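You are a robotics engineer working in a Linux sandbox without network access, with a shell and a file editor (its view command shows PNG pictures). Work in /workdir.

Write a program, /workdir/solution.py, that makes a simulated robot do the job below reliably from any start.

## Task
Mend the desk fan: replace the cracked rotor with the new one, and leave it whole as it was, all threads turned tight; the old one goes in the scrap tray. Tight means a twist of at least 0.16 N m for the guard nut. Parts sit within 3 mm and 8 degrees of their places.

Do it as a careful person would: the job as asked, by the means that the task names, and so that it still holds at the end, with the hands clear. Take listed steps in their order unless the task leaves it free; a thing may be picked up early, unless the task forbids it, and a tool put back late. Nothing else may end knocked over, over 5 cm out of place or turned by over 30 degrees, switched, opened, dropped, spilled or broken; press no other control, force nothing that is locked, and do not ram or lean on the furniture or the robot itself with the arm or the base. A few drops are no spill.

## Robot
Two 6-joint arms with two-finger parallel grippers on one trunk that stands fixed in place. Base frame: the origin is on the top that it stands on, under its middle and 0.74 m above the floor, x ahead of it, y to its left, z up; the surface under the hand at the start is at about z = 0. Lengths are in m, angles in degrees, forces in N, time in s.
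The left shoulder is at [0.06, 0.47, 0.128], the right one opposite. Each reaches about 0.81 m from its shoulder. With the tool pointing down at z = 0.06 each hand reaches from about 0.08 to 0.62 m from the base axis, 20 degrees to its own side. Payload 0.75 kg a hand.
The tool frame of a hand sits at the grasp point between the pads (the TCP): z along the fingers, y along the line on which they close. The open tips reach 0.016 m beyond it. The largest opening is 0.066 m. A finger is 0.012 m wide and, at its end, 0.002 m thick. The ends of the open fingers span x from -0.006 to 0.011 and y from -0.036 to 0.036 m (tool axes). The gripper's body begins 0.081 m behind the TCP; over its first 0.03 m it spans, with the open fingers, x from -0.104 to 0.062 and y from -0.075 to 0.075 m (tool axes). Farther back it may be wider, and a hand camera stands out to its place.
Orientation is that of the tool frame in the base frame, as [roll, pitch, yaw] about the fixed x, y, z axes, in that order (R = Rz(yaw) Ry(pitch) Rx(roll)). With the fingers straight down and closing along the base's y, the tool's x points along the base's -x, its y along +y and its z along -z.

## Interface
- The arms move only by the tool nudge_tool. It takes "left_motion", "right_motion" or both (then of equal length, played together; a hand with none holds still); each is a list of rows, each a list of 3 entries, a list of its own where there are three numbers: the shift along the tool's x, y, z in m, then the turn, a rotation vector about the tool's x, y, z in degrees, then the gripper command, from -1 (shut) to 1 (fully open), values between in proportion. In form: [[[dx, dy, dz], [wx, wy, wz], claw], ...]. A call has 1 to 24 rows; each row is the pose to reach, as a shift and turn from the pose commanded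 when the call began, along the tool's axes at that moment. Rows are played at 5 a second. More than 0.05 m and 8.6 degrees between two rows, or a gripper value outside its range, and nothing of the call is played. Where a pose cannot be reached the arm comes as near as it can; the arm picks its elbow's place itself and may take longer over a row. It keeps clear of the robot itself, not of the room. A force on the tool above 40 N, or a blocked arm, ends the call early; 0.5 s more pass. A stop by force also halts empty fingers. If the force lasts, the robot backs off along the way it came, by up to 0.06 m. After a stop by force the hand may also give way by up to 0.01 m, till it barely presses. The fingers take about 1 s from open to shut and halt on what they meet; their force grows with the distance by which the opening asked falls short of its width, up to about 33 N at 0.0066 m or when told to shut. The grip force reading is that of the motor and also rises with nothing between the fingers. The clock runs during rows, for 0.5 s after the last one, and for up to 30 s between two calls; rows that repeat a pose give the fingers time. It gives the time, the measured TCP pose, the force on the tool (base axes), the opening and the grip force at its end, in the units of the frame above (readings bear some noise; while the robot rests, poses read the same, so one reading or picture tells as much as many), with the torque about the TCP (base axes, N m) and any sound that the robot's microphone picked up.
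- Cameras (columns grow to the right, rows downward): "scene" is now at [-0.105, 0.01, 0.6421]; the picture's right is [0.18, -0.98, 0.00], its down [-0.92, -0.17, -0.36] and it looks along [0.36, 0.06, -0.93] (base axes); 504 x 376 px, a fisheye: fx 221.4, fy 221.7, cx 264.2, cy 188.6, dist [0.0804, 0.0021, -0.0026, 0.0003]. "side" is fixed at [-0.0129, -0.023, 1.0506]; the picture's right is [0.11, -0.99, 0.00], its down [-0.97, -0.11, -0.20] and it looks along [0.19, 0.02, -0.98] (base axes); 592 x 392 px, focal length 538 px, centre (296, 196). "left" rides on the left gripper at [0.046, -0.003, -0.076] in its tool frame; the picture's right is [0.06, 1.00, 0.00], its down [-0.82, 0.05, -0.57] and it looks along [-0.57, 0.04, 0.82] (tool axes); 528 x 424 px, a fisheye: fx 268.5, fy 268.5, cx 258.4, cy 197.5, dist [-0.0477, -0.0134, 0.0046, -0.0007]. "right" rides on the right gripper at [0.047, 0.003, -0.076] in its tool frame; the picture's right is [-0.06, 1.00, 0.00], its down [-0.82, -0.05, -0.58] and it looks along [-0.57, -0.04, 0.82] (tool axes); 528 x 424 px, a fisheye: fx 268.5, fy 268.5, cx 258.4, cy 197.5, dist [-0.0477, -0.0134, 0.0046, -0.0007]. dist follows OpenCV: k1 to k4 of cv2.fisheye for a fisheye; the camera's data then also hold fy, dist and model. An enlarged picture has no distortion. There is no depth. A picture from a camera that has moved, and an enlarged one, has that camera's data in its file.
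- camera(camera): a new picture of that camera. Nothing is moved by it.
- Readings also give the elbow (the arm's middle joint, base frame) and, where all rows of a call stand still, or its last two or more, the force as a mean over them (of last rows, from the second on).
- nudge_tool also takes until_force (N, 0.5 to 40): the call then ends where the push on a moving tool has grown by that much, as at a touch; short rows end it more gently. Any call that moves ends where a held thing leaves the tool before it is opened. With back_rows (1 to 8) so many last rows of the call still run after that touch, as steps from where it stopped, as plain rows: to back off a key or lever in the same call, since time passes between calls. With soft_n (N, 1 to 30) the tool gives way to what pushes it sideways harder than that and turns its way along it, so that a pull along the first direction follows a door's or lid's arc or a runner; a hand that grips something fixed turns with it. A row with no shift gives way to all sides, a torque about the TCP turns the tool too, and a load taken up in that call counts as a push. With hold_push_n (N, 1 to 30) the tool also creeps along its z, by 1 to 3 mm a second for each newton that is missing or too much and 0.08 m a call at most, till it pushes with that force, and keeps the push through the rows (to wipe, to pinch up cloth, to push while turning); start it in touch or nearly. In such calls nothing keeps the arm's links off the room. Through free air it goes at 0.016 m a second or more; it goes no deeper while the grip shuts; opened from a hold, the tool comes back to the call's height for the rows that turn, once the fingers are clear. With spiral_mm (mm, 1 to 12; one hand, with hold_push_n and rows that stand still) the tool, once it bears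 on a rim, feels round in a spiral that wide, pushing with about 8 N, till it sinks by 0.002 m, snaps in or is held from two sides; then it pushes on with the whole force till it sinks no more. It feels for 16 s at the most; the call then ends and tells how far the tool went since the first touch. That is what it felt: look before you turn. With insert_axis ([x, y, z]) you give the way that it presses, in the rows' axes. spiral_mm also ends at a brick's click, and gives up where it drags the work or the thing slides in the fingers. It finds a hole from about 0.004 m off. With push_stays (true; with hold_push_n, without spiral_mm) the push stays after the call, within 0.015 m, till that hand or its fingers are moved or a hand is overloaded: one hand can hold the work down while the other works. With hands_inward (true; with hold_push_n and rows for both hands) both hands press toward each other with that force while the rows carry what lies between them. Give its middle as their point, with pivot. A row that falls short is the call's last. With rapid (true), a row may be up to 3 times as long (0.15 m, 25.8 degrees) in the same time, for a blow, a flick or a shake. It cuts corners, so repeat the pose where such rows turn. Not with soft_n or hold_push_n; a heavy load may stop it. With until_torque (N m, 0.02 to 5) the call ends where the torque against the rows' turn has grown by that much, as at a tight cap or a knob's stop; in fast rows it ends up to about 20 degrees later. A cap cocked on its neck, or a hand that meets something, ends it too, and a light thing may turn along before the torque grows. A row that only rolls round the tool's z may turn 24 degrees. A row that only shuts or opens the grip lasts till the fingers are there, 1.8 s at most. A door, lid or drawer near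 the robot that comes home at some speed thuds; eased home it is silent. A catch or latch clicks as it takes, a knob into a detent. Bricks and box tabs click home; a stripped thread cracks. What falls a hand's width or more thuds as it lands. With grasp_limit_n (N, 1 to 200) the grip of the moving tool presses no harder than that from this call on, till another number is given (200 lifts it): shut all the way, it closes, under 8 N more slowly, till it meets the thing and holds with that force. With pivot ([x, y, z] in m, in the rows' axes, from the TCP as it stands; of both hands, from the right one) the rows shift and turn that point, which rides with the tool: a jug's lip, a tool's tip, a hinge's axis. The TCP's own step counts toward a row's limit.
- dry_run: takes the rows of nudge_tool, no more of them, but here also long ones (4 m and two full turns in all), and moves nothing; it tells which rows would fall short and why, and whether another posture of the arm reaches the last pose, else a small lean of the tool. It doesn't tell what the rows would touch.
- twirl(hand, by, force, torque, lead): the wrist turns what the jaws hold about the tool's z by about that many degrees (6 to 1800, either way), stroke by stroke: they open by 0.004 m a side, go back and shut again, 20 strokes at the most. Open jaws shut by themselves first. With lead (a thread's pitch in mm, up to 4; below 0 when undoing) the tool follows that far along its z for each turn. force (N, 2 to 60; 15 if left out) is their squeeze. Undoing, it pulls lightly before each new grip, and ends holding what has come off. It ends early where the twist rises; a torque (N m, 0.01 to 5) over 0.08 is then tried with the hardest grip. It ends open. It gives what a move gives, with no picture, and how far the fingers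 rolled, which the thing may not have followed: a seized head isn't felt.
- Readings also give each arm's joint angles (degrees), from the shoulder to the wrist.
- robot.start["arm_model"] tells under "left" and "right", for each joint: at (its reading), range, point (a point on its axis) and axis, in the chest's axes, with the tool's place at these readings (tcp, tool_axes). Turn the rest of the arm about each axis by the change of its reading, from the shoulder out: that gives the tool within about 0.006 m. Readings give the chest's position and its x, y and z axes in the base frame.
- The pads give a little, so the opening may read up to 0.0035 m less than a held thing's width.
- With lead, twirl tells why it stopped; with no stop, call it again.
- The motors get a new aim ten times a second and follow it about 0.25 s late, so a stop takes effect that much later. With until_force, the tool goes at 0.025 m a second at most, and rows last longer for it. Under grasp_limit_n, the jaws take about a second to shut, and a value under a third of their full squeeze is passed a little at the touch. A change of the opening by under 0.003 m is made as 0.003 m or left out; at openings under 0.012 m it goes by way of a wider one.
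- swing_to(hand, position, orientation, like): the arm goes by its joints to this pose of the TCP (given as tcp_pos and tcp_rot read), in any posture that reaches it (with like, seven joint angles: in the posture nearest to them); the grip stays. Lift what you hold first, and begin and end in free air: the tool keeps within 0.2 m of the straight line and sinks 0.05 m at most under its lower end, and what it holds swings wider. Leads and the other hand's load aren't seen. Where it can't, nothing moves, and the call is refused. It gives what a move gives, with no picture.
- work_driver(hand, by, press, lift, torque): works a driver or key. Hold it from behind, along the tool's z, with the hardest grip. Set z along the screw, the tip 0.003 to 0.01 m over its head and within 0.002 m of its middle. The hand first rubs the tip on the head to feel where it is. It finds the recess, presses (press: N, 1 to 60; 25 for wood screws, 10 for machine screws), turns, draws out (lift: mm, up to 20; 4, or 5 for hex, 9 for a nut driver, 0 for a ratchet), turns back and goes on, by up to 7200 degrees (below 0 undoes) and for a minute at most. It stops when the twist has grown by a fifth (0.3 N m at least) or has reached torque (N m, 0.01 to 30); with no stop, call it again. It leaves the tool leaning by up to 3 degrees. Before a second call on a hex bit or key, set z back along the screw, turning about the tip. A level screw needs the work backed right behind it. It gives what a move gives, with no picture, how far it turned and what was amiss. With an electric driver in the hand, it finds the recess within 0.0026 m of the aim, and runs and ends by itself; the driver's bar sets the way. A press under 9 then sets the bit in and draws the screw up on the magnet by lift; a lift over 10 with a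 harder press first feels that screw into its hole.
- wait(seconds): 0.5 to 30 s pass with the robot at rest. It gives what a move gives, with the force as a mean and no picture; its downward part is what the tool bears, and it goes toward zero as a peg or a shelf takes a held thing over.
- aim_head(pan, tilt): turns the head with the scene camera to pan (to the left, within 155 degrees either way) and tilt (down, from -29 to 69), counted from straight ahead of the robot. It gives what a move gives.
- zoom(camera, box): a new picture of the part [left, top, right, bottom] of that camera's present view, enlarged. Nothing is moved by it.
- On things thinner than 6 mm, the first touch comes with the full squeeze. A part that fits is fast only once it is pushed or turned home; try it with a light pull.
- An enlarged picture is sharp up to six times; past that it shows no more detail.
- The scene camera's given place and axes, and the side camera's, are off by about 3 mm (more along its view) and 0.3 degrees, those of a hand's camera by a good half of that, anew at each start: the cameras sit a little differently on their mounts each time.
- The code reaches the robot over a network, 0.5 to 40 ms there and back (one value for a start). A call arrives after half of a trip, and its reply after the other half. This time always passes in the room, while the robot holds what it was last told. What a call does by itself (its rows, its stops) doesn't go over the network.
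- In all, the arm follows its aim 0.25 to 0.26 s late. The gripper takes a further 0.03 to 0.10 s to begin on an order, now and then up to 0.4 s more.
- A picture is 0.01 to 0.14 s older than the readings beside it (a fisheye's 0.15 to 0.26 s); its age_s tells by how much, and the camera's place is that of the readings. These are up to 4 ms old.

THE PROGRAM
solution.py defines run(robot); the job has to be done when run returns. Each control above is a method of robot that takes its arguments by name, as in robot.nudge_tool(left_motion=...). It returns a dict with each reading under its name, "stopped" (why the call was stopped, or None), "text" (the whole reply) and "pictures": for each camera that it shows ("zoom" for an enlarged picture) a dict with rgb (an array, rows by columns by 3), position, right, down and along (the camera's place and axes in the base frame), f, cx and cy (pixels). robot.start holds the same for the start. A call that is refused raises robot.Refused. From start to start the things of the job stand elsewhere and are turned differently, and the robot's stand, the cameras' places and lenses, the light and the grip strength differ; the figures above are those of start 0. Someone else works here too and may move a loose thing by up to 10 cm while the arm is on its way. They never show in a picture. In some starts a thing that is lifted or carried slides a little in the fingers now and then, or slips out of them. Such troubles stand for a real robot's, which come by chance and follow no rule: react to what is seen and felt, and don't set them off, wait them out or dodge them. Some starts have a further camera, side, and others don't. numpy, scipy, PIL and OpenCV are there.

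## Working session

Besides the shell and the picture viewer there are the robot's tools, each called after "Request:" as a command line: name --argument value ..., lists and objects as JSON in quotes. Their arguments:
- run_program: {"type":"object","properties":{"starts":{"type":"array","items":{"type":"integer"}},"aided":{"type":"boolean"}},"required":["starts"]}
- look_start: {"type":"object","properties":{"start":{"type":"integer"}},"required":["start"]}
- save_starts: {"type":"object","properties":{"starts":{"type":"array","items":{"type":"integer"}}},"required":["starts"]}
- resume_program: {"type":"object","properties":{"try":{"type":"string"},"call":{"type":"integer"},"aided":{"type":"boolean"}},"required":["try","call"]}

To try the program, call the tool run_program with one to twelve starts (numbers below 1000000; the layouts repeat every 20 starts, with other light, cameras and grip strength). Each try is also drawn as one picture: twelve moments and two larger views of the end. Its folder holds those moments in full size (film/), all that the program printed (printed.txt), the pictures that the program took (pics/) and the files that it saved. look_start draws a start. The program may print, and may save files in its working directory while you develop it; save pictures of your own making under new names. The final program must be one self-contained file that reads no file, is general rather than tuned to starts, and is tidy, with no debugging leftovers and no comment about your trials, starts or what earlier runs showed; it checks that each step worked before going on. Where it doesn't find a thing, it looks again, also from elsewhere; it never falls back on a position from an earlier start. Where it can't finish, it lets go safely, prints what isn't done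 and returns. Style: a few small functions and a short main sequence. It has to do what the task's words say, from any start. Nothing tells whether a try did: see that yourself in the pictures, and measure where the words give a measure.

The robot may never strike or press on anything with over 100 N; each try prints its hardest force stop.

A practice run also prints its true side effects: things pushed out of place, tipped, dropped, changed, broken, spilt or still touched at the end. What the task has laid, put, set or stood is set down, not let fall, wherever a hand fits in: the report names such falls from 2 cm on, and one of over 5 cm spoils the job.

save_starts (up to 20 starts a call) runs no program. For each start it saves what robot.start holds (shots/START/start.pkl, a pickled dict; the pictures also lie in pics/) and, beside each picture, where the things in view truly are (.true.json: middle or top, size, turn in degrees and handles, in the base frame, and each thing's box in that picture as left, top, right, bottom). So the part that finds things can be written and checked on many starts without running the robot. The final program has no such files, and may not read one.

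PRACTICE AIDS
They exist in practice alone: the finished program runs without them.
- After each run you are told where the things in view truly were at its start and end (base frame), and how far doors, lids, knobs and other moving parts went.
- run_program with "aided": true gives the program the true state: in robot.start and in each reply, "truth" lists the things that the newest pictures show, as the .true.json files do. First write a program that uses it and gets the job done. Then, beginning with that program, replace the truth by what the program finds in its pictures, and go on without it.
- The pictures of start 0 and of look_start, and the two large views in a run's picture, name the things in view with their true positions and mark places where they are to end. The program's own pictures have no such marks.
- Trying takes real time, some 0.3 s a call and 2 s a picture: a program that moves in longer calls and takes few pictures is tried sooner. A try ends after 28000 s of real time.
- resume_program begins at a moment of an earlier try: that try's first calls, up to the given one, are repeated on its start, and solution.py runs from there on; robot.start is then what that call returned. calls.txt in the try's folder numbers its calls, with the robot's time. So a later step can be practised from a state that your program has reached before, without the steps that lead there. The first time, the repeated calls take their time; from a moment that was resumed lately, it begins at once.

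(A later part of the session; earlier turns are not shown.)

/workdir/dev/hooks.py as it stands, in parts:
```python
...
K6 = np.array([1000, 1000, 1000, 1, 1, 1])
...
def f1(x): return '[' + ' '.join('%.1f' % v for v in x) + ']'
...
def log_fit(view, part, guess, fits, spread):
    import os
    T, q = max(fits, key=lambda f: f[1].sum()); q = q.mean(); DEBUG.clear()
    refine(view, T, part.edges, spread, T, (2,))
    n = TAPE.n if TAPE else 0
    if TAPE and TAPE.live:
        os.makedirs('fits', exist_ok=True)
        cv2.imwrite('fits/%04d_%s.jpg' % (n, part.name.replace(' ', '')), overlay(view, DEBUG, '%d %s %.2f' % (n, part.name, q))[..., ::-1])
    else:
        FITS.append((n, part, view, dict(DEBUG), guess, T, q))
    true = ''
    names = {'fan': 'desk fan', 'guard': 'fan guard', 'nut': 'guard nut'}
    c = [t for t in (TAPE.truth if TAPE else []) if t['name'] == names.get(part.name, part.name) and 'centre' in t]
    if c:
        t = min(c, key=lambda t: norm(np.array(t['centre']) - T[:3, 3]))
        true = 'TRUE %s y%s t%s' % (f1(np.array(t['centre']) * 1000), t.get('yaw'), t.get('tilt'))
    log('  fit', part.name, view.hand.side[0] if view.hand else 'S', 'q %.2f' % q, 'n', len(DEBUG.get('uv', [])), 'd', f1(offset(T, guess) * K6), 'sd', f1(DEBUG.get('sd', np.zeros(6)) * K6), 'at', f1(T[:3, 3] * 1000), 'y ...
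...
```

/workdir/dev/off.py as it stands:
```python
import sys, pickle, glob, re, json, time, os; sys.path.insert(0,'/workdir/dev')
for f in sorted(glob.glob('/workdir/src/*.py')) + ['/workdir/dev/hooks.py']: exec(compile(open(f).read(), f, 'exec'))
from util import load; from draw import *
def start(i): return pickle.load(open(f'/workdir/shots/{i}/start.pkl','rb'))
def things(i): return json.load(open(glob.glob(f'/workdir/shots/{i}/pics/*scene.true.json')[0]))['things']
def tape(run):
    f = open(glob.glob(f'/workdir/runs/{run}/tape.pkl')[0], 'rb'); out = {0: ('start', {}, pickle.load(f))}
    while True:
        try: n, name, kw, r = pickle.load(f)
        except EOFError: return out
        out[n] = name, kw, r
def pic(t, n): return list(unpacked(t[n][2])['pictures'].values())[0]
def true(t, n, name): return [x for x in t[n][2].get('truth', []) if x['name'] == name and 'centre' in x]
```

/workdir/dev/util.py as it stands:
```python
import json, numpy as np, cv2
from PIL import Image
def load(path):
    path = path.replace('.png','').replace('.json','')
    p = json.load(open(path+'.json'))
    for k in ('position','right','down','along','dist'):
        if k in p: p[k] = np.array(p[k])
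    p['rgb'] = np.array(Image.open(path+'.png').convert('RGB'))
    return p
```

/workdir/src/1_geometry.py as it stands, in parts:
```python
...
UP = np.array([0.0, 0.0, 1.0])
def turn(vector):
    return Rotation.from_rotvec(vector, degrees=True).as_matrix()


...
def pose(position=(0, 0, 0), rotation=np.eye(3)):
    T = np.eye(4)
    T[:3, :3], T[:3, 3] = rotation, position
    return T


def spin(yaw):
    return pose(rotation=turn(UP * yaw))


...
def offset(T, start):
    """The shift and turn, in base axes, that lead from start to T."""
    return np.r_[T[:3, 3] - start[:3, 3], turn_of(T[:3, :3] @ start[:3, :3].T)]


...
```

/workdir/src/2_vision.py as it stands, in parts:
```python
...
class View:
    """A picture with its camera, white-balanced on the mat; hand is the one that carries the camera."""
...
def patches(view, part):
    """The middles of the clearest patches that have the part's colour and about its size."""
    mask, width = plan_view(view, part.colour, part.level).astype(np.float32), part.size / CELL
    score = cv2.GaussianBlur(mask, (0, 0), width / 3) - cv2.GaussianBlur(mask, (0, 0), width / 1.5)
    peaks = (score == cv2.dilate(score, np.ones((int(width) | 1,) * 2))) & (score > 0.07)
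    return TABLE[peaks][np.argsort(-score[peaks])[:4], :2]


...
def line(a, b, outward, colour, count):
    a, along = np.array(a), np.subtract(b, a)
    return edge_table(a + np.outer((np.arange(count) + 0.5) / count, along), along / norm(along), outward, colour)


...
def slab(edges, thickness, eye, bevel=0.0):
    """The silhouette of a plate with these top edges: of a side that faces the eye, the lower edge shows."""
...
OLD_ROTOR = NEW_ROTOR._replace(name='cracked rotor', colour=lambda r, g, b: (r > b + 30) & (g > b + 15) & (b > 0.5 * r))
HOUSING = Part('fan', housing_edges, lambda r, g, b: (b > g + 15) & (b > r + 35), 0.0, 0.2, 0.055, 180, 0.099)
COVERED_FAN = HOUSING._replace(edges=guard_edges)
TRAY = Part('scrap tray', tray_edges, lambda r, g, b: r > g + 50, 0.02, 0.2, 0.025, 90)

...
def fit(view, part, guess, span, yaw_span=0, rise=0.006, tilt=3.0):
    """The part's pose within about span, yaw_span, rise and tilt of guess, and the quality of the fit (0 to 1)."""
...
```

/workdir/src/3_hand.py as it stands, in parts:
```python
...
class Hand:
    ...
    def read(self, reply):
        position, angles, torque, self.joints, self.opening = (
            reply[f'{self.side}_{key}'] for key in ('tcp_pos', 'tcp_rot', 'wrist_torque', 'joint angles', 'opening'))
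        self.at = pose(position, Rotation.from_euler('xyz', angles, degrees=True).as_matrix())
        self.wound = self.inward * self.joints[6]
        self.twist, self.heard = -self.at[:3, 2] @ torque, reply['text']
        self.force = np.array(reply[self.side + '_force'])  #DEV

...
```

View /tmp/b.png

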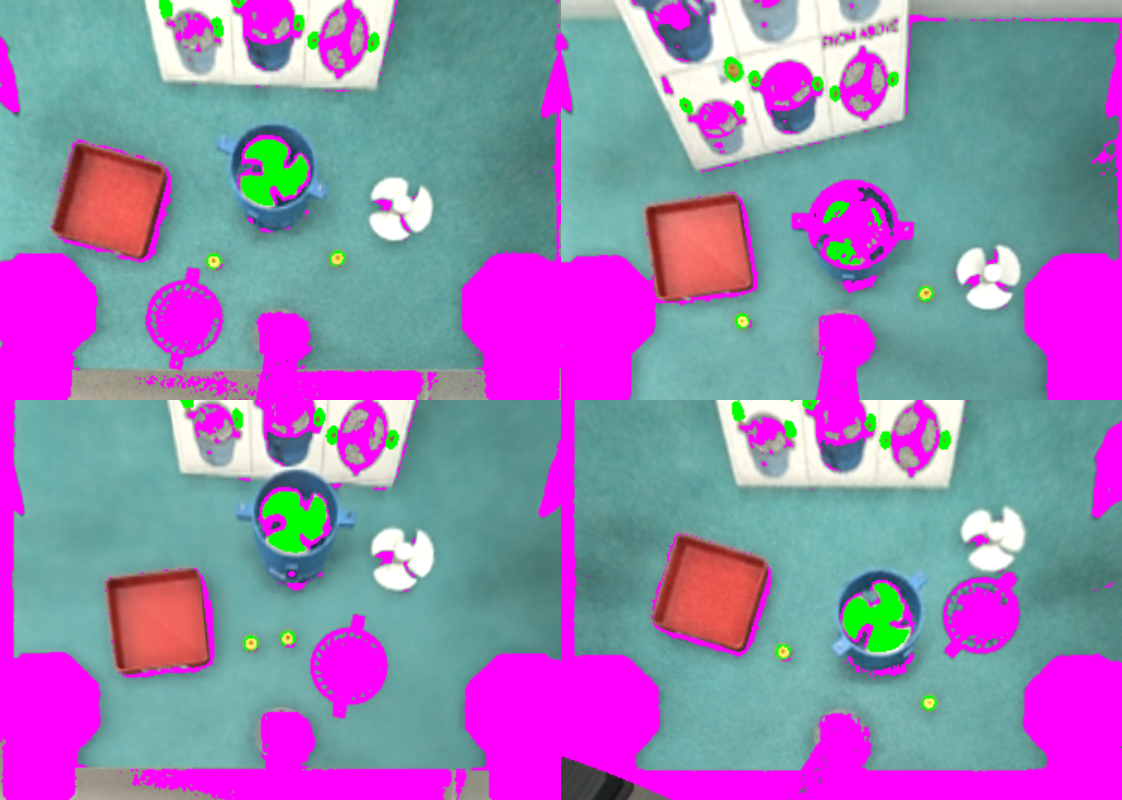

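```bash
cd /workdir && python3 - <<'E'
p='/workdir/src/2_vision.py'; s=open(p).read()
s=s.replace("lambda r, g, b: (b > g + 15) & (b > r + 35), 0.0, 0.2, 0.055, 180, 0.099)","lambda r, g, b: (b > g + 15) | (g < r + 42) & (r < g + 35) & (b < 160),\n               0.08, 0.17, 0.035, 180, 0.099)").replace("[:4], :2]","[:6], :2]")
open(p,'w').write(s)
E
cat > dev/t1.py <<'E'
exec(open('/workdir/dev/off.py').read())
QUIET=True
for run in ('032_start1','032_start0','032_start5','032_start19'):
    t=tape(run)
    out=[]
    for n in [k for k in t if t[k][0]=='camera' and 'scene' in t[k][2]['pictures']][:-1]:
        v=View(pic(t,n)); c=np.array(true(t,n,'desk fan')[0]['centre'][:2]); P=patches(v,HOUSING); k=np.argmin(norm(P-c,axis=1)); out.append((int(k),f1((P[k]-c)*1000)))
    print(run,out)
for run,k in (('032_start1',195),('032_start5',222),('032_start19',201)):
    t=tape(run); v=View(pic(t,k-1))
    tr=[x for x in true(t,k,'scrap tray') if x['centre'][2]>.01][0]; z=View(pic(t,k),None,v.gain)
    for half,bev in ((.09,0),(.09,.003),(.089,.003),(.088,.003),(.088,0),(.089,.005)):
        def te(eye):
            sides = [(turn(UP * a)[:, 0], turn(UP * a)[:, 1]) for a in (0, 90, 180, 270)]
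            rim = [line(half * n - 0.07 * t + 0.03 * UP, half * n + 0.07 * t + 0.03 * UP, n, np.array([1,-1,0])/100, 20) for n, t in sides]
            return slab(np.vstack(rim), 0.03, eye, bev)
        g=pose((*tr['centre'][:2],0))@spin(tr['yaw']); T,q=fit(z,TRAY._replace(edges=te),g,.01,0,.004,1); print('   tray',half,bev,'%.2f'%q,f1(offset(T,g)*K6))
out=[]
for i in range(20):
    s=start(i); v=View(s['pictures']['scene']); th=things(i)
    c=[t for t in th if t['name']=='desk fan' and 'centre' in t][0]['centre'][:2]
    P=patches(v,HOUSING); k=np.argmin(norm(P-c,axis=1)); out.append((int(k),f1((P[k]-c)*1000)))
print(out)
E
python3 dev/t1.py
```

```text
032_start1 [(0, '[-4.0 0.0]'), (0, '[-4.0 0.0]'), (0, '[-2.0 0.0]'), (0, '[-2.0 0.0]'), (1, '[-3.0 -1.0]'), (1, '[-3.0 -1.0]'), (2, '[6.0 5.0]'), (4, '[6.0 5.0]')]
032_start0 [(0, '[4.0 1.0]'), (0, '[1.0 1.0]'), (0, '[1.0 0.0]'), (0, '[1.0 0.0]'), (1, '[2.0 0.0]'), (1, '[2.0 0.0]')]
032_start5 [(0, '[-2.0 -5.0]'), (0, '[1.0 -5.0]'), (1, '[-1.0 -3.0]'), (1, '[-1.0 -3.0]'), (1, '[1.0 -4.0]'), (1, '[1.0 -4.0]'), (4, '[7.0 2.0]'), (5, '[4.0 -1.0]'), (4, '[19.0 5.0]'), (4, '[7.0 2.0]')]
032_start19 [(0, '[1.0 0.0]'), (0, '[1.0 0.0]'), (0, '[4.0 -1.0]'), (0, '[4.0 -1.0]'), (0, '[2.0 -1.0]'), (0, '[2.0 -1.0]'), (5, '[8.0 -166.0]'), (5, '[11.0 -166.0]'), (1, '[-322.0 74.0]')]
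   tray 0.09 0 0.81 [13.5 8.4 -14.1 1.5 1.3 0.7]
   tray 0.09 0.003 0.85 [11.0 6.1 -9.2 2.0 1.0 0.8]
   tray 0.089 0.003 0.79 [8.2 3.6 -4.1 2.0 0.7 0.7]
   tray 0.088 0.003 0.70 [6.3 2.4 -0.1 1.1 0.2 0.2]
   tray 0.088 0 0.93 [8.2 3.6 -4.7 1.8 0.6 0.6]
   tray 0.089 0.005 0.70 [7.9 4.0 -2.4 1.0 0.3 0.1]
   tray 0.09 0 0.70 [8.5 -3.2 -7.7 -0.0 0.5 -0.1]
   tray 0.09 0.003 0.74 [6.5 -4.5 -2.9 -0.2 0.0 -0.3]
   tray 0.089 0.003 0.80 [11.8 -1.4 -6.9 1.0 3.1 1.0]
   tray 0.088 0.003 0.72 [9.3 -3.0 -1.9 1.0 2.8 0.9]
   tray 0.088 0 0.74 [4.7 -5.2 0.1 -0.3 -0.4 -0.4]
   tray 0.089 0.005 0.82 [10.5 -2.2 -4.0 0.9 2.6 0.8]
   tray 0.09 0 0.51 [0.8 0.3 -4.7 -1.1 -0.2 -0.2]
   tray 0.09 0.003 0.70 [1.7 0.3 -3.6 -0.3 0.1 0.2]
   tray 0.089 0.003 0.71 [-0.9 -1.7 1.2 -0.0 0.1 0.3]
   tray 0.088 0.003 0.70 [7.4 2.8 -7.4 0.9 0.7 0.7]
   tray 0.088 0 0.72 [-0.7 -1.5 0.3 -0.1 0.0 0.2]
   tray 0.089 0.005 0.70 [7.9 3.0 -8.1 1.2 0.8 0.9]
[(0, '[1.0 1.0]'), (0, '[-7.0 0.0]'), (0, '[-2.0 4.0]'), (0, '[9.0 1.0]'), (0, '[-4.0 9.0]'), (1, '[-5.0 -2.0]'), (0, '[2.0 3.0]'), (0, '[5.0 1.0]'), (0, '[4.0 4.0]'), (0, '[-5.0 -1.0]'), (0, '[-3.0 4.0]'), (0, '[1.0 -4.0]'), (0, '[3.0 0.0]'), (0, '[-3.0 1.0]'), (0, '[-10.0 -3.0]'), (0, '[-6.0 -3.0]'), (0, '[-12.0 4.0]'), (0, '[-6.0 -2.0]'), (1, '[2.0 4.0]'), (0, '[4.0 -3.0]')]
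```

```bash
cd /workdir && ls -la . src dev && cat src/1_geometry.py src/2_vision.py
```

```text
.:
total 80
drwxr-xr-x  8 agent agent  4096 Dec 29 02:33 .
drwxr-xr-x 22 root  root   4096 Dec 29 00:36 ..
drwxr-xr-x  2 agent agent  4096 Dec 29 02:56 dev
drwxr-xr-x  2 agent agent  4096 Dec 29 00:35 pics
drwxr-xr-x 36 agent agent  4096 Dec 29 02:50 runs
drwxr-xr-x 22 agent agent  4096 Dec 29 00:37 shots
-rw-r--r--  1 agent agent 44254 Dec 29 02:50 solution.py
drwxr-xr-x  2 agent agent  4096 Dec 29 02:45 src
drwxr-xr-x  3 agent agent  4096 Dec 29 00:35 start0

dev:
total 120
drwxr-xr-x 2 agent agent 4096 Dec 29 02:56 .
drwxr-xr-x 8 agent agent 4096 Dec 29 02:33 ..
-rw-r--r-- 1 agent agent 6981 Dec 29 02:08 arm.py
-rw-r--r-- 1 agent agent   95 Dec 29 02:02 b.sh
-rw-r--r-- 1 agent agent 2207 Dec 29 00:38 base.py
-rw-r--r-- 1 agent agent  598 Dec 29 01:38 both.py
-rw-r--r-- 1 agent agent  928 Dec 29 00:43 draw.py
-rw-r--r-- 1 agent agent  603 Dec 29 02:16 e1.py
-rw-r--r-- 1 agent agent  717 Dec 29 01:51 e2.py
-rw-r--r-- 1 agent agent 4822 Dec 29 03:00 hooks.py
-rw-r--r-- 1 agent agent  187 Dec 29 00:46 last.sh
-rw-r--r-- 1 agent agent  831 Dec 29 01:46 lay.py
-rw-r--r-- 1 agent agent  802 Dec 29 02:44 mk.py
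-rw-r--r-- 1 agent agent 3439 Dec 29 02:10 models.py
-rw-r--r-- 1 agent agent  668 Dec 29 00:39 mont.py
-rw-r--r-- 1 agent agent  849 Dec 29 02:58 off.py
-rw-r--r-- 1 agent agent  149 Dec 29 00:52 pics.sh
-rw-r--r-- 1 agent agent 1463 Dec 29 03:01 t1.py
-rw-r--r-- 1 agent agent 1046 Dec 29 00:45 t2.py
-rw-r--r-- 1 agent agent 3214 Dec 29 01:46 t3.py
-rw-r--r-- 1 agent agent  985 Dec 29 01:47 t4.py
-rw-r--r-- 1 agent agent  383 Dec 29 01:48 t5.py
-rw-r--r-- 1 agent agent 1055 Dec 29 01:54 t6.py
-rw-r--r-- 1 agent agent  336 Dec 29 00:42 util.py
-rw-r--r-- 1 agent agent 8790 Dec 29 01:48 vis.py
-rw-r--r-- 1 agent agent  518 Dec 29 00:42 vis0.py

src:
total 56
drwxr-xr-x 2 agent agent  4096 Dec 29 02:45 .
drwxr-xr-x 8 agent agent  4096 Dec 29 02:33 ..
-rw-r--r-- 1 agent agent  2075 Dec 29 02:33 1_geometry.py
-rw-r--r-- 1 agent agent 14045 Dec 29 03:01 2_vision.py
-rw-r--r-- 1 agent agent  9833 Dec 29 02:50 3_hand.py
-rw-r--r-- 1 agent agent  3700 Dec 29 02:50 4_bench.py
-rw-r--r-- 1 agent agent 10078 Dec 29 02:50 5_steps.py
"""Mends a desk fan: nuts and guard off, cracked rotor to the scrap tray, new rotor on, guard and nuts back.

Poses are 4 x 4 matrices in the base frame; lengths are in m, angles in degrees. The fan's frame has its origin in
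the top face of the seated guard and its x axis through the two studs. Parts are found by colour with the scene
camera and measured by fitting their outlines. The arms read a little off, so each hand measures a part again with
its own camera, close up, before it touches it.
"""
from collections import namedtuple

import cv2
import numpy as np
from numpy.linalg import inv, norm
from scipy.spatial.transform import Rotation


class Trouble(Exception):
    """A step did not work out."""


# ---------------------------------------------------------------- Poses

UP = np.array([0.0, 0.0, 1.0])


def turn(vector):
    return Rotation.from_rotvec(vector, degrees=True).as_matrix()


def turn_of(rotation):
    return Rotation.from_matrix(rotation).as_rotvec(degrees=True)


def pose(position=(0, 0, 0), rotation=np.eye(3)):
    T = np.eye(4)
    T[:3, :3], T[:3, 3] = rotation, position
    return T


def spin(yaw):
    return pose(rotation=turn(UP * yaw))


def above(T, height):
    return pose(UP * height) @ T


def apply(T, points):
    return np.asarray(points) @ T[:3, :3].T + T[:3, 3]


def moved(T, step):
    return pose(T[:3, 3] + step[:3], turn(step[3:]) @ T[:3, :3])


def offset(T, start):
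    """The shift and turn, in base axes, that lead from start to T."""
    return np.r_[T[:3, 3] - start[:3, 3], turn_of(T[:3, :3] @ start[:3, :3].T)]


def bearing(vector):
    return np.degrees(np.arctan2(vector[1], vector[0]))


def wrapped(angle, period=360):
    return (angle + period / 2) % period - period / 2


def apart(A, B):
    return norm(A[:2, 3] - B[:2, 3])


def tilt_of(T):
    return np.degrees(np.arccos(np.clip(T[2, 2], -1, 1)))


def hand_down(yaw, lean=0.0):
    """A tool that points down, with its camera opposite to yaw and leaning back to that side."""
    return spin(yaw) @ pose(rotation=turn([0, 180 - lean, 0]))


# ---------------------------------------------------------------- Pictures

def is_mat(r, g, b):
    return (g > 1.2 * r) & (g > 40) & (b < 1.13 * g) & (b > 0.75 * g)


class View:
    """A picture with its camera, white-balanced on the mat; hand is the one that carries the camera."""

    def __init__(self, picture, hand=None, gain=None):
        self.eye = np.array(picture['position'])
        self.axes = np.array([picture['right'], picture['down'], picture['along']])
        self.focal = np.array([picture['f'], picture.get('fy', picture['f'])])
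        self.centre = np.array([picture['cx'], picture['cy']])
        self.fisheye = picture['dist'] if picture.get('model') == 'fisheye' else None
        self.hand = hand
        if hand:
            self.tool, self.opening = hand.at, hand.opening
            self.eye = apply(hand.true_from_read, self.eye) + hand.at[:3, :3] @ hand.camera_error
            self.axes = self.axes @ hand.true_from_read[:3, :3].T
        rgb = picture['rgb'].astype(np.float32)
        if gain is None:
            mat = rgb[is_mat(*rgb.transpose(2, 0, 1))]
            gain = [105, 165, 160] / np.median(mat, 0) if len(mat) > 500 else np.ones(3)
        self.gain = gain
        self.rgb = (rgb * gain).astype(np.float32)
        self.size = np.array(rgb.shape[1::-1])

    def bent(self, angle):
        return angle * np.polyval([*self.fisheye[::-1], 1], angle**2)

    def pixels(self, points):
        q = (np.asarray(points) - self.eye) @ self.axes.T
        if self.fisheye is None:
            return self.centre + self.focal * q[..., :2] / np.maximum(q[..., 2:], 1e-6)
        r = norm(q[..., :2], axis=-1, keepdims=True) + 1e-12
        return self.centre + self.focal * q[..., :2] / r * self.bent(np.arctan2(r, q[..., 2:]))

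    def sample(self, pixels):
        uv = np.asarray(pixels, np.float32)
        return cv2.remap(self.rgb, uv[..., 0], uv[..., 1], cv2.INTER_LINEAR, borderMode=cv2.BORDER_REPLICATE)

    def shows(self, points):
        """Which points are in the picture and not behind the fingers."""
        uv = self.pixels(points)
        inside = np.all((uv > 4) & (uv < self.size - 5), -1)
        if not self.hand:
            return inside
        if self.fisheye is not None:
            inside &= norm(uv - self.centre, axis=-1) < 0.93 * self.focal[0]
        eye = apply(inv(self.tool), self.eye)
        ray = apply(inv(self.tool), points) - eye
        slope = ray / np.maximum(-ray[..., :1], 1e-6)
        front, back = eye + slope * (eye[0] - 0.006), eye + slope * (eye[0] + 0.009)
        outside = np.maximum(np.abs(front[..., 1]) - self.opening / 2, 0)
        finger = (np.abs(back[..., 1]) > self.opening / 2 - 0.002) & (front[..., 2] < np.maximum(0.025 - 0.8 * outside, -0.005))
        return inside & ~finger & (front[..., 2] > -0.062)


CELL = 0.003
TABLE = np.stack(np.meshgrid(np.arange(-0.12, 0.68, CELL), np.arange(-0.56, 0.56, CELL), [0.0], indexing='ij'), -1)[:, :, 0]


def plan_view(view, colour, level):
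    """Where that colour is seen on a level plane, as a mask over TABLE."""
    points = TABLE + UP * level
    return (colour(*view.sample(view.pixels(points)).transpose(2, 0, 1)) & view.shows(points)).astype(np.uint8)


def patches(view, part):
    """The middles of the clearest patches that have the part's colour and about its size."""
    mask, width = plan_view(view, part.colour, part.level).astype(np.float32), part.size / CELL
    score = cv2.GaussianBlur(mask, (0, 0), width / 3) - cv2.GaussianBlur(mask, (0, 0), width / 1.5)
    peaks = (score == cv2.dilate(score, np.ones((int(width) | 1,) * 2))) & (score > 0.07)
    return TABLE[peaks][np.argsort(-score[peaks])[:6], :2]


# ---------------------------------------------------------------- Outlines of the parts
# An outline is a table of edge points: position, tangent, outward direction and the colour step across the edge.

GREY, YELLOW, BLUE = np.array([0.6, 0, -1]) / 45, np.array([1, 0, -1]) / 80, np.array([0, -1, 1]) / 35
REDDISH, BRIGHT, DARK = np.array([1, 0, 0]) / 70, np.array([0.3, 0.3, 0.4]) / 50, np.array([0, -1, 0]) / 70
STUD = 0.09


def edge_table(points, tangents, outward, colour):
    return np.hstack([points, *(np.broadcast_to(c, points.shape) for c in (tangents, outward, colour))])


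def circle(radius, z, colour, count, side=1):
    a = (np.arange(count) + 0.5) * 2 * np.pi / count
    outward = np.stack([np.cos(a), np.sin(a), 0 * a], 1)
    return edge_table(outward * radius + UP * z, np.cross(UP, outward), side * outward, colour)


def line(a, b, outward, colour, count):
    a, along = np.array(a), np.subtract(b, a)
    return edge_table(a + np.outer((np.arange(count) + 0.5) / count, along), along / norm(along), outward, colour)


def facing(edges, eye):
    return np.sum(edges[:, 6:9] * (eye - edges[:, :3]), 1) > 0


def slab(edges, thickness, eye, bevel=0.0):
    """The silhouette of a plate with these top edges: of a side that faces the eye, the lower edge shows."""
    edges = edges.copy()
    edges[:, 2] -= np.where(facing(edges, eye), thickness - bevel, bevel)
    side = np.cross(edges[:, 3:6], eye - edges[:, :3])
    side *= np.sign(np.sum(side * edges[:, 6:9], 1, keepdims=True)) / norm(side, axis=1, keepdims=True)
    edges[:, :3] += bevel * (side - edges[:, 6:9])
    return edges


def lugs(z, colour):
    ends = [line((0.1022 * s, -0.01, z), (0.1022 * s, 0.01, z), (s, 0, 0), colour, 7) for s in (-1, 1)]
    sides = [line((0.081 * s, 0.0119 * t, z), (0.1 * s, 0.0119 * t, z), (0, t, 0), colour, 7) for s in (-1, 1) for t in (-1, 1)]
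    return np.vstack(ends + sides)


def nut_edges(eye):
    return slab(circle(0.01305, 0.015, YELLOW, 48), 0.01, eye)


def guard_edges(eye):
    rim = circle(0.075, 0, GREY, 120)
    return slab(np.vstack([rim[np.abs(rim[:, 1]) > 0.016], circle(0.0704, 0, GREY, 100, -1), lugs(0, GREY)]), 0.004, eye)


def housing_edges(eye):
    rim, inner = circle(0.0753, -0.004, BLUE, 120), circle(0.0716, -0.004, BRIGHT, 100, -1)
    rim[facing(rim, eye), 9:] = BRIGHT
    return np.vstack([rim[np.abs(rim[:, 1]) > 0.016], inner[facing(inner, eye)], slab(lugs(-0.004, BLUE), 0.008, eye, 0.0015)])


def blade_edges():
    """The three blades' borders, from knots of radius (mm), angle and height (mm)."""
    knots = np.array([(20, -27.6, 0.6), (34, -28.7, 0.6), (48, -27, 0.7), (61.5, -21.4, 0.9), (64.4, 12, 6),
                      (64.3, 43, 10.1), (57.3, 73.3, 13.8), (45, 62.5, 13.3), (33, 54.4, 13.3), (20, 48.2, 13)])
    borders = []
    for first, t in ((0, np.linspace(0.2, 0.85, 9)), (3, np.linspace(0.15, 0.97, 22)), (6, np.linspace(0.05, 0.75, 9))):
        curve = np.polyfit(np.linspace(0, 1, 4), knots[first:first + 4], 3)[::-1]
        r, a, z = np.polynomial.polynomial.polyval([t, t + 0.001], curve)
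        for b in np.radians([a, a + 120, a + 240]):
            p, q = np.stack([r * np.cos(b), r * np.sin(b), z], -1) / 1000
            along = (q - p) / norm(q - p, axis=1, keepdims=True)
            borders.append(edge_table(p, along, np.cross(along, UP), REDDISH))
    return np.vstack(borders)


def tray_edges(eye):
    sides = [(turn(UP * a)[:, 0], turn(UP * a)[:, 1]) for a in (0, 90, 180, 270)]
    rim = [line(0.09 * n - 0.07 * t + 0.03 * UP, 0.09 * n + 0.07 * t + 0.03 * UP, n, REDDISH - BRIGHT, 20) for n, t in sides]
    return slab(np.vstack(rim), 0.03, eye)


BLADES = blade_edges()
FINGERS = np.vstack([line(np.multiply(a, (1, s, 1)), np.multiply(b, (1, s, 1)), np.multiply(outward, (1, s, 1)), DARK, count)
                     for s in (-1, 1) for a, b, outward, count in (
                         ((-0.0013, 0.033, 0.0135), (-0.0111, 0.033, -0.043), (0, -1, 0), 14),
                         ((0.0, 0.033, 0.0163), (0.007, 0.033, 0.0163), (0, -1, 0), 5),
                         ((0.0096, 0.0352, 0.014), (0.017, 0.043, -0.016), (1, 0, 0), 12))])

# A part shows in a plan view as a patch of some colour, level and size, whose middle is within slack of its own.
# period is that of its symmetry (0 if round), rest the height of its origin when it stands on the mat, grip the
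# height of the TCP over that origin, and width what the fingers read on it.
Part = namedtuple('Part', 'name edges colour level size slack period rest grip width', defaults=(0.0, 0.0, 0.0))
NUT = Part('nut', nut_edges, lambda r, g, b: (r > b + 55) & (g > b + 40) & (b < 0.6 * r),
           0.012, 0.026, 0.012, 0, 0.0, 0.0215, 0.0246)
GUARD = Part('guard', guard_edges, lambda r, g, b: (g < 140) & (g < r + 42) & (r < g + 15) & (b < g + 15),
             0.006, 0.15, 0.02, 180, 0.004, 0.020, 0.0344)
NEW_ROTOR = Part('new rotor', lambda eye: BLADES, lambda r, g, b: (r > 165) & (np.abs(r - b) < 35),
                 0.01, 0.125, 0.02, 120, 0.0, 0.0335, 0.0324)
OLD_ROTOR = NEW_ROTOR._replace(name='cracked rotor', colour=lambda r, g, b: (r > b + 30) & (g > b + 15) & (b > 0.5 * r))
HOUSING = Part('fan', housing_edges, lambda r, g, b: (b > g + 15) | (g < r + 42) & (r < g + 35) & (b < 160),
               0.08, 0.17, 0.035, 180, 0.099)
COVERED_FAN = HOUSING._replace(edges=guard_edges)
TRAY = Part('scrap tray', tray_edges, lambda r, g, b: r > g + 50, 0.02, 0.2, 0.025, 90)


def behind(part, disc, radius):
    """The part without the edges that a disc hides; disc is its pose in the part's frame."""
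    def edges(eye):
        table = part.edges(eye)
        a, b = apply(inv(disc), eye), apply(inv(disc), table[:, :3])
        crossing = a + (b - a) * a[2] / (a[2] - b[:, 2:])
        return table[(norm(crossing, axis=1) > radius) | (b[:, 2] > 0)]
    return part._replace(edges=edges)


def with_nut(part, x):
    """The part with a nut on the stud at x."""
    rest, stud = behind(part, pose((x, 0, 0.01)), 0.017), np.r_[x, np.zeros(11)]
    return part._replace(edges=lambda eye: np.vstack([rest.edges(eye), nut_edges(eye - stud[:3]) + stud]))


# ---------------------------------------------------------------- Fitting outlines to a picture

def seen_edges(view, T, outline):
    """The visible edge points, with their pixels and their outward normals in the picture."""
    edges = outline(apply(inv(T), view.eye))
    edges = edges[view.shows(apply(T, edges[:, :3]))]
    uv, along, out = (view.pixels(apply(T, edges[:, :3] + 1e-4 * d)) for d in (0, edges[:, 3:6], edges[:, 6:9]))
    normals = (along - uv)[:, ::-1] * [1, -1] / (norm(along - uv, axis=1, keepdims=True) + 1e-12)
    return edges, uv, normals * np.sign(np.sum(normals * (out - uv), 1, keepdims=True))


def nearest_steps(view, uv, normals, colours, reach):
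    """How far along each normal the expected colour step lies (px), and how strong it is."""
    steps = np.arange(-reach - 1.5, reach + 1.6, 0.5)
    across, along = uv[:, None] + normals[:, None] * steps[:, None], (normals[:, ::-1] * [1, -1])[:, None]
    profile = np.einsum('ijk,ik->ij', sum(view.sample(across + s * along) for s in (-1, 0, 1)) / 3, colours)
    drop, steps = profile[:, :-4] - profile[:, 4:], steps[2:-2]
    peak = (drop[:, 1:-1] >= drop[:, :-2]) & (drop[:, 1:-1] > drop[:, 2:])
    best = 1 + np.argmax(np.minimum(drop[:, 1:-1], 1.5) * peak * (1 - 0.4 * (steps[1:-1] / reach)**2), 1)
    rows = np.arange(len(uv))
    a, b, c = (drop[rows, best + i] for i in (-1, 0, 1))
    return steps[best] + 0.25 * (a - c) / np.minimum(a - 2 * b + c, -1e-6), b * peak[rows, best - 1]


def refine(view, T, outline, spread, prior, reaches=(8, 6, 4, 3, 2, 2)):
    """The pose near T whose outline fits best, held to prior within spread, and which of its edge points fit."""
    trust = 1 / np.asarray(spread)**2
    for reach in reaches:
        edges, uv, normals = seen_edges(view, T, outline)
        if len(edges) < 12:
            return T, np.zeros(1)
        shift, strength = nearest_steps(view, uv, normals, edges[:, 9:], reach)
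        J = np.stack([np.sum((view.pixels(apply(moved(T, step), edges[:, :3])) - uv) * normals, 1) / step.sum()
                      for step in np.diag([1e-4] * 3 + [0.05] * 3)], 1)
        x = np.zeros(6)
        for scale in np.geomspace(reach, max(0.5, reach / 4), 6):
            weight = np.clip(2 * strength - 0.3, 0, 1) / (1 + ((shift - J @ x) / scale)**2)**2
            x = np.linalg.solve(J.T * weight @ J + np.diag(trust), J.T * weight @ shift - trust * offset(T, prior))
        T = moved(T, x)
    DEBUG.update(uv=uv, n=normals, shift=shift, miss=shift - J @ x, strength=strength, edges=edges, sd=np.sqrt(np.diag(inv(J.T * weight @ J + np.diag(trust)))))  #DEV
    return T, (np.abs(shift - J @ x) < 1) & (strength > 0.25)


def best_shift(view, T, outline, span):
    """The level shift of T, up to span, that lays its outline best on the picture: (score, pose)."""
    edges, _, normals = seen_edges(view, T, outline)
    if len(edges) < 12:
        return -1.0, T
    every = 1 + len(edges) // 120
    edges, normals = edges[::every], normals[::every]
    steps = np.linspace(-span, span, 1 + 2 * int(np.ceil(span * view.focal[0] / (3 * norm(T[:3, 3] - view.eye)))))
    shifts = np.stack(np.meshgrid(steps, steps, [0.0]), -1).reshape(-1, 3)
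    uv = view.pixels(apply(T, edges[:, :3]) + shifts[:, None])
    contrast = np.einsum('ijk,jk->ij', view.sample(uv - 2 * normals) - view.sample(uv + 2 * normals), edges[:, 9:])
    scores = np.clip(contrast, -0.5, 1).sum(1) * every
    return scores.max(), pose(shifts[scores.argmax()]) @ T


def fit(view, part, guess, span, yaw_span=0, rise=0.006, tilt=3.0):
    """The part's pose within about span, yaw_span, rise and tilt of guess, and the quality of the fit (0 to 1)."""
    yaws = np.arange(-yaw_span, yaw_span + 1, 6) if part.period else [0]
    starts = [best_shift(view, above(guess, z) @ spin(yaw), part.edges, span) for yaw in yaws for z in (-rise, 0, rise)]
    spread = [span, span, rise] + ([tilt, tilt, 4] if part.period else [0.1] * 3)
    fits = [refine(view, T, part.edges, spread, pose(guess[:3, 3], T[:3, :3])) for _, T in sorted(starts, key=lambda s: -s[0])[:6]]
    log_fit(view, part, guess, fits, spread)  #DEV
    T, fitting = max(fits, key=lambda found: found[1].sum())
    return T, fitting.mean()
```

```bash
cd /workdir && cat src/3_hand.py src/4_bench.py
```

```text
# ---------------------------------------------------------------- Arms

STIFFNESS = np.array([150, 150, 250, 50, 80, 13])  # of the joints, in N m a radian
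OPEN, ALOFT, WRIST, STRETCH = 0.066, 0.19, 0.2, 0.585
MOST_BIAS = np.array([0.012, 0.012, 0.016, 3, 3, 3])


def camera_pose(picture):
    axes = np.array([picture['right'], picture['down'], picture['along']]).T
    return pose(picture['position'], Rotation.from_matrix(axes).as_matrix())


def between(A, B, step=0.035):
    x = offset(B, A)
    count = int(max(1, np.ceil(norm(x[:3]) / step), np.ceil(norm(x[3:]) / 8)))
    return [moved(A, x * i / count) for i in range(1, count + 1)]


def play(paths, **options):
    """Moves the hands along their paths, in step; False where the torque that was asked for stopped them."""
    hand = next(iter(paths))
    for i in range(0, len(paths[hand]), 24):
        rows = {h.side + '_motion': [h.row(T) for T in path[i:i + 24]] for h, path in paths.items()}
        reply = hand.robot.nudge_tool(**rows, **options)
        stopped = reply['stopped'] or 'out of reach' * ('out of reach' in reply['text'])
        for h in (hand, hand.other):
            h.read(reply)
            if 'force' in stopped or stopped and h in paths:
                h.aim = h.at
            elif h in paths:
                h.aim = paths[h][i:i + 24][-1]
        if 'torque' in stopped:
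            return False
        if stopped:
            raise Trouble(stopped)
    return True


class Hand:
    """An arm with its gripper and camera. at is the tool's pose as read, aim as commanded; load is the part that it
    holds, and held that part's pose in the tool frame."""

    def __init__(self, robot, side):
        self.robot, self.side, self.other = robot, side, None
        self.model = robot.start['arm_model'][side]
        self.shoulder = np.add(self.model['point'][1], robot.start['chest position'])
        self.inward = -np.sign(self.shoulder[1])
        self.read(robot.start)
        self.aim, self.claw, self.bias = self.at, 1.0, np.zeros(6)
        self.load, self.held, self.tilt = None, np.eye(4), np.zeros(3)
        picture = robot.start['pictures'][side]
        self.mount = inv(camera_pose(picture)) @ self.at
        fingers, quality = refine(View(picture), self.at, lambda eye: FINGERS, [0.003] * 3 + [0.05] * 3, self.at, (14, 10, 6, 4, 3, 2))
        self.camera_error = -(inv(self.at) @ fingers)[:3, 3] * (quality > 0.6)
        log(side, 'camera error', f1(self.camera_error * 1000), 'q %.2f' % quality)  #DEV

    def read(self, reply):
        position, angles, torque, self.joints, self.opening = (
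            reply[f'{self.side}_{key}'] for key in ('tcp_pos', 'tcp_rot', 'wrist_torque', 'joint angles', 'opening'))
        self.at = pose(position, Rotation.from_euler('xyz', angles, degrees=True).as_matrix())
        self.wound = self.inward * self.joints[6]
        self.twist, self.heard = -self.at[:3, 2] @ torque, reply['text']
        self.force = np.array(reply[self.side + '_force'])  #DEV

    def row(self, T):
        step = inv(self.aim) @ T
        return [step[:3, 3].tolist(), turn_of(step[:3, :3]).tolist(), self.claw]

    # Poses

    def heading(self, T):
        return bearing(T[:3, 3] - self.shoulder)

    def reach(self, T):
        return norm(T[:2, 3] - self.shoulder[:2])

    def upright(self, T):
        """A level pose as this arm reads it."""
        return moved(T, np.r_[0, 0, 0, turn(UP * self.heading(T)) @ self.tilt])

    def facing(self, T, roll=0):
        """The pose T of the load, turned about the vertical so that the wrist comes to stand at roll."""
        yaw = self.heading(T) - roll - bearing(-(T @ inv(self.held))[:, 0])
        return T @ spin(yaw * np.sign(T[2, 2]))

    def raised(self, T, degrees):
        """T swung up about the shoulder."""
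        axis = np.cross(T[:3, 3] - self.shoulder, UP)
        return pose(self.shoulder, turn(axis * degrees / norm(axis))) @ pose(-self.shoulder) @ T

    def within_reach(self, T):
        """T, leaning toward the shoulder as far as the arm's length asks."""
        axis = np.cross(T[:3, 3] - self.shoulder, UP)
        leans = (moved(T, np.r_[0, 0, 0, axis * lean / norm(axis)]) for lean in range(60))
        return next((P for P in leans if norm(apply(P, -WRIST * UP) - self.shoulder) < STRETCH), T)

    def pushing(self, T, force):
        """The command beyond T at which the soft joints push down with that force."""
        F, axes, points = np.eye(4), [], []
        for i in (0, 1, 3, 4, 5, 6):
            axes.append(F[:3, :3] @ self.model['axis'][i])
            points.append(apply(F, self.model['point'][i]))
            F = pose(points[-1], turn(axes[-1] * (self.joints[i] - self.model['at'][i]))) @ pose(-points[-1]) @ F
        levers = np.cross(axes, apply(F, self.model['tcp']) - np.array(points))
        give = -force * levers[:, 2] / STIFFNESS
        return moved(T, np.r_[give @ levers, np.degrees(give @ axes)])

    # Moves

    def follow(self, poses, step=0.035):
        """Goes straight from pose to pose, and comes to rest."""
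        play({self: [T for A, B in zip([self.aim] + poses, poses) for T in between(A, B, step)] + poses[-1:]})

    def travel(self, T):
        """Takes the load, or the empty tool, to T: up, round the shoulder and down."""
        T = self.within_reach(T @ inv(self.held))
        a, b = (np.r_[self.heading(P), max(self.reach(P), 0.26), max(P[2, 3], ALOFT),
                      turn_of(hand_down(self.heading(P))[:3, :3].T @ P[:3, :3])] for P in (self.aim, T))
        count = int(np.ceil(max(abs(b[0] - a[0]) / 3.5 + norm(b[3:] - a[3:]) / 8, abs(b[1] - a[1]) / 0.03, 1)))
        self.follow([self.within_reach(pose((*self.shoulder[:2], z)) @ spin(heading) @ pose((reach, 0, 0)) @ hand_down(0)
                                       @ pose(rotation=turn(twist)))
                     for heading, reach, z, *twist in np.linspace(a, b, count + 1)] + [T])

    def lookout(self, heading, reach=0.26, lean=0):
        """Goes to a pose aloft; heading counts toward the other arm."""
        self.travel(pose((*self.shoulder[:2], ALOFT)) @ spin(self.inward * heading) @ pose((reach, 0, 0)) @ hand_down(0, lean) @ self.held)

    def park(self):
        self.lookout(15)

    def settle(self, T, within=0.001):
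        """Brings the load, or the empty tool, to T. It comes from above, so that the shoulder's play is always
        taken up the same way, and learns how far off the arm comes to rest."""
        T = self.within_reach(T @ inv(self.held))
        for _ in range(6):
            miss = offset(T, self.at)
            if norm(miss[:2]) < within and abs(miss[2]) < max(within, 0.002) and norm(miss[3:]) < 1.5:
                break
            arc = [self.raised(moved(T, self.bias), a) for a in (3.5, 2, 1, 0.5, 0.2, 0, 0)]
            play({self: between(self.aim, arc[0]) + arc})
            self.bias = np.clip(self.bias + 0.7 * offset(T, self.at), -MOST_BIAS, MOST_BIAS)
        log('  settle', _, f1(offset(T, self.at) * K6), 'bias', f1(self.bias * K6))  #DEV

    def touch_down(self, free):
        """Sinks through that much free air, then by small steps until the tool no longer follows."""
        self.follow([above(self.aim, -free)], 0.003)
        for _ in range(10):
            height = self.at[2, 3]
            self.follow([above(self.aim, -0.003)])
            log('    sink', f1([1000 * (height - self.at[2, 3])]), self.force)  #DEV
            if height - self.at[2, 3] < 0.001:
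                return

    def lift(self, height):
        """Swings up from the shoulder until the tool has risen that far."""
        goal = self.at[2, 3] + height
        for _ in range(12):
            missing = goal - self.at[2, 3]
            if missing > 0:
                self.follow([self.raised(self.aim, np.degrees((missing + 0.003) / self.reach(self.at)))], 0.008)

    def relax(self):
        """Takes back whatever the tool presses with."""
        self.follow([moved(self.at, self.bias)], 0.01)

    def roll(self, degrees, rate=22, pitch=0.0, **options):
        count = int(np.ceil(abs(degrees) / rate)) or 1
        return play({self: [self.aim @ pose(UP * pitch * a / 360, turn(UP * a)) for a in np.linspace(0, degrees, count + 1)[1:]]}, **options)

    def spread(self, opening):
        self.claw = float(np.clip(2 * opening / OPEN - 1, -1, 1))
        play({self: [self.aim] * 2})

    def shut(self, width):
        self.spread(0)
        if abs(self.opening - width) > 0.003:
            raise Trouble(f'the {self.side} fingers hold {self.opening:.4f} m, not {width} m')

    def release(self):
        self.load, self.held = None, np.eye(4)
        self.spread(self.opening + 0.014)
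        self.lift(0.02)

    # Sight

    def look(self):
        picture = self.robot.camera(camera=self.side)['pictures'][self.side]
        self.at = camera_pose(picture) @ self.mount
        return View(picture, self)

    def check_load(self):
        """Measures anew how the load sits in the fingers; gives the picture."""
        view = self.look()
        if self.load:
            T, quality = fit(view, self.load, self.at @ self.held, 0.008, 6, 0.005, 6)
            if quality < 0.55:
                raise Trouble(f'the {self.load.name} has slipped')
            self.held = inv(self.at) @ T
        return view

    def measure(self, part, guess, span=0.006, yaw_span=0, rise=0.004, tilt=1.0):
        """The pose of a part that lies near guess, as this arm reads it."""
        view = self.check_load()
        if self.load:
            part = behind(part, inv(guess) @ self.at @ self.held @ pose(UP * 0.009), self.load.size / 2 + 0.004)
        T, quality = fit(view, part, guess, span, yaw_span, rise, tilt)
        if quality < 0.55:
            raise Trouble(f'the {part.name} is not where it was')
        return T
# ---------------------------------------------------------------- The bench as a whole

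class Bench:
    """The two hands, where the things were last seen, and how far the work has got."""

    def __init__(self, robot):
        self.robot = robot
        self.hands = self.left, self.right = Hand(robot, 'left'), Hand(robot, 'right')
        self.left.other, self.right.other = self.right, self.left
        self.fan, self.seen = None, {}
        self.on_fan = {'guard', 'cracked rotor', -STUD, STUD}
        self.undone = {-STUD: 0, STUD: 0}

    def outline(self):
        """The fan as it looks now."""
        part = COVERED_FAN if 'guard' in self.on_fan else HOUSING
        for x in self.on_fan & {-STUD, STUD}:
            part = with_nut(part, x)
        return part

    def nearer_hand(self, T):
        return min(self.hands, key=lambda hand: hand.reach(T))

    def scene(self, pan=0, tilt=62):
        self.robot.aim_head(pan=pan, tilt=tilt)
        return View(self.robot.camera(camera='scene')['pictures']['scene'])

    def views(self):
        """Ever more pictures of the bench: from the head, then from the free hands."""
        for pan in (0, -35, 35):
            yield self.scene(pan)
        for hand in self.hands:
            if not hand.load:
                for heading, reach in ((30, 0.26), (60, 0.3), (55, 0.42), (85, 0.34)):
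                    hand.lookout(heading, reach, 10)
                    yield hand.look()
                hand.park()

    def enlarged(self, view, T, radius):
        half = int(np.clip(view.focal[0] * radius / norm(T[:3, 3] - view.eye), 44, 150))
        u, v = np.clip(view.pixels(T[:3, 3]), half, view.size - half).astype(int).tolist()
        reply = self.robot.zoom(camera=view.hand.side if view.hand else 'scene', box=[u - half, v - half, u + half, v + half])
        return View(reply['pictures']['zoom'], view.hand, view.gain)

    def find(self, part, near=None):
        """The pose of a part on the bench; of several, the one nearest to near."""
        for view in self.views():
            guesses = [pose((*xy, part.rest)) @ spin(-90) for xy in blobs(view, part)]
            for guess in sorted(guesses, key=lambda T: apart(T, np.eye(4) if near is None else near)):
                span = part.slack
                T, quality = fit(self.enlarged(view, guess, 0.11 + span), part, guess, span, part.period // 2, 0.004, 1)
                if quality > 0.5:
                    if view.hand:
                        view.hand.park()
                    return pose((*T[:2, 3], part.rest)) @ spin(bearing(T[:, 0]))
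        raise Trouble(f'the {part.name} is not to be seen')

    def find_fan(self):
        fan = self.find(self.outline(), self.fan)
        self.fan = fan if fan[1, 0] < 0 else fan @ spin(180)

    def free_spot(self, hand, radius):
        """A pose on the mat with that much room round it, handy for the hand and clear of the robot's pole."""
        mat = cv2.morphologyEx(plan_view(self.scene(), is_mat, 0), cv2.MORPH_CLOSE, np.ones((3, 3)))
        to_fan, reach, to_pole = (norm(TABLE[..., :2] - p[:2], axis=-1) for p in (self.fan[:, 3], hand.shoulder, np.zeros(2)))
        margin = np.min([cv2.distanceTransform(mat, cv2.DIST_L2, 5) * CELL - radius, to_fan - radius - 0.11, to_pole - 0.18,
                         reach - 0.27, 0.5 - reach, self.fan[0, 3] + 0.07 - TABLE[..., 0]], 0)
        best = np.unravel_index(np.argmax(np.minimum(margin, 0.01) - 0.02 * (to_pole + to_fan)), margin.shape)
        log('  spot', f1(TABLE[best] * 1000), 'margin %.3f' % margin[best])  #DEV
        if margin[best] < -0.015:
            raise Trouble('there is no room on the mat')
        return pose(TABLE[best])
```

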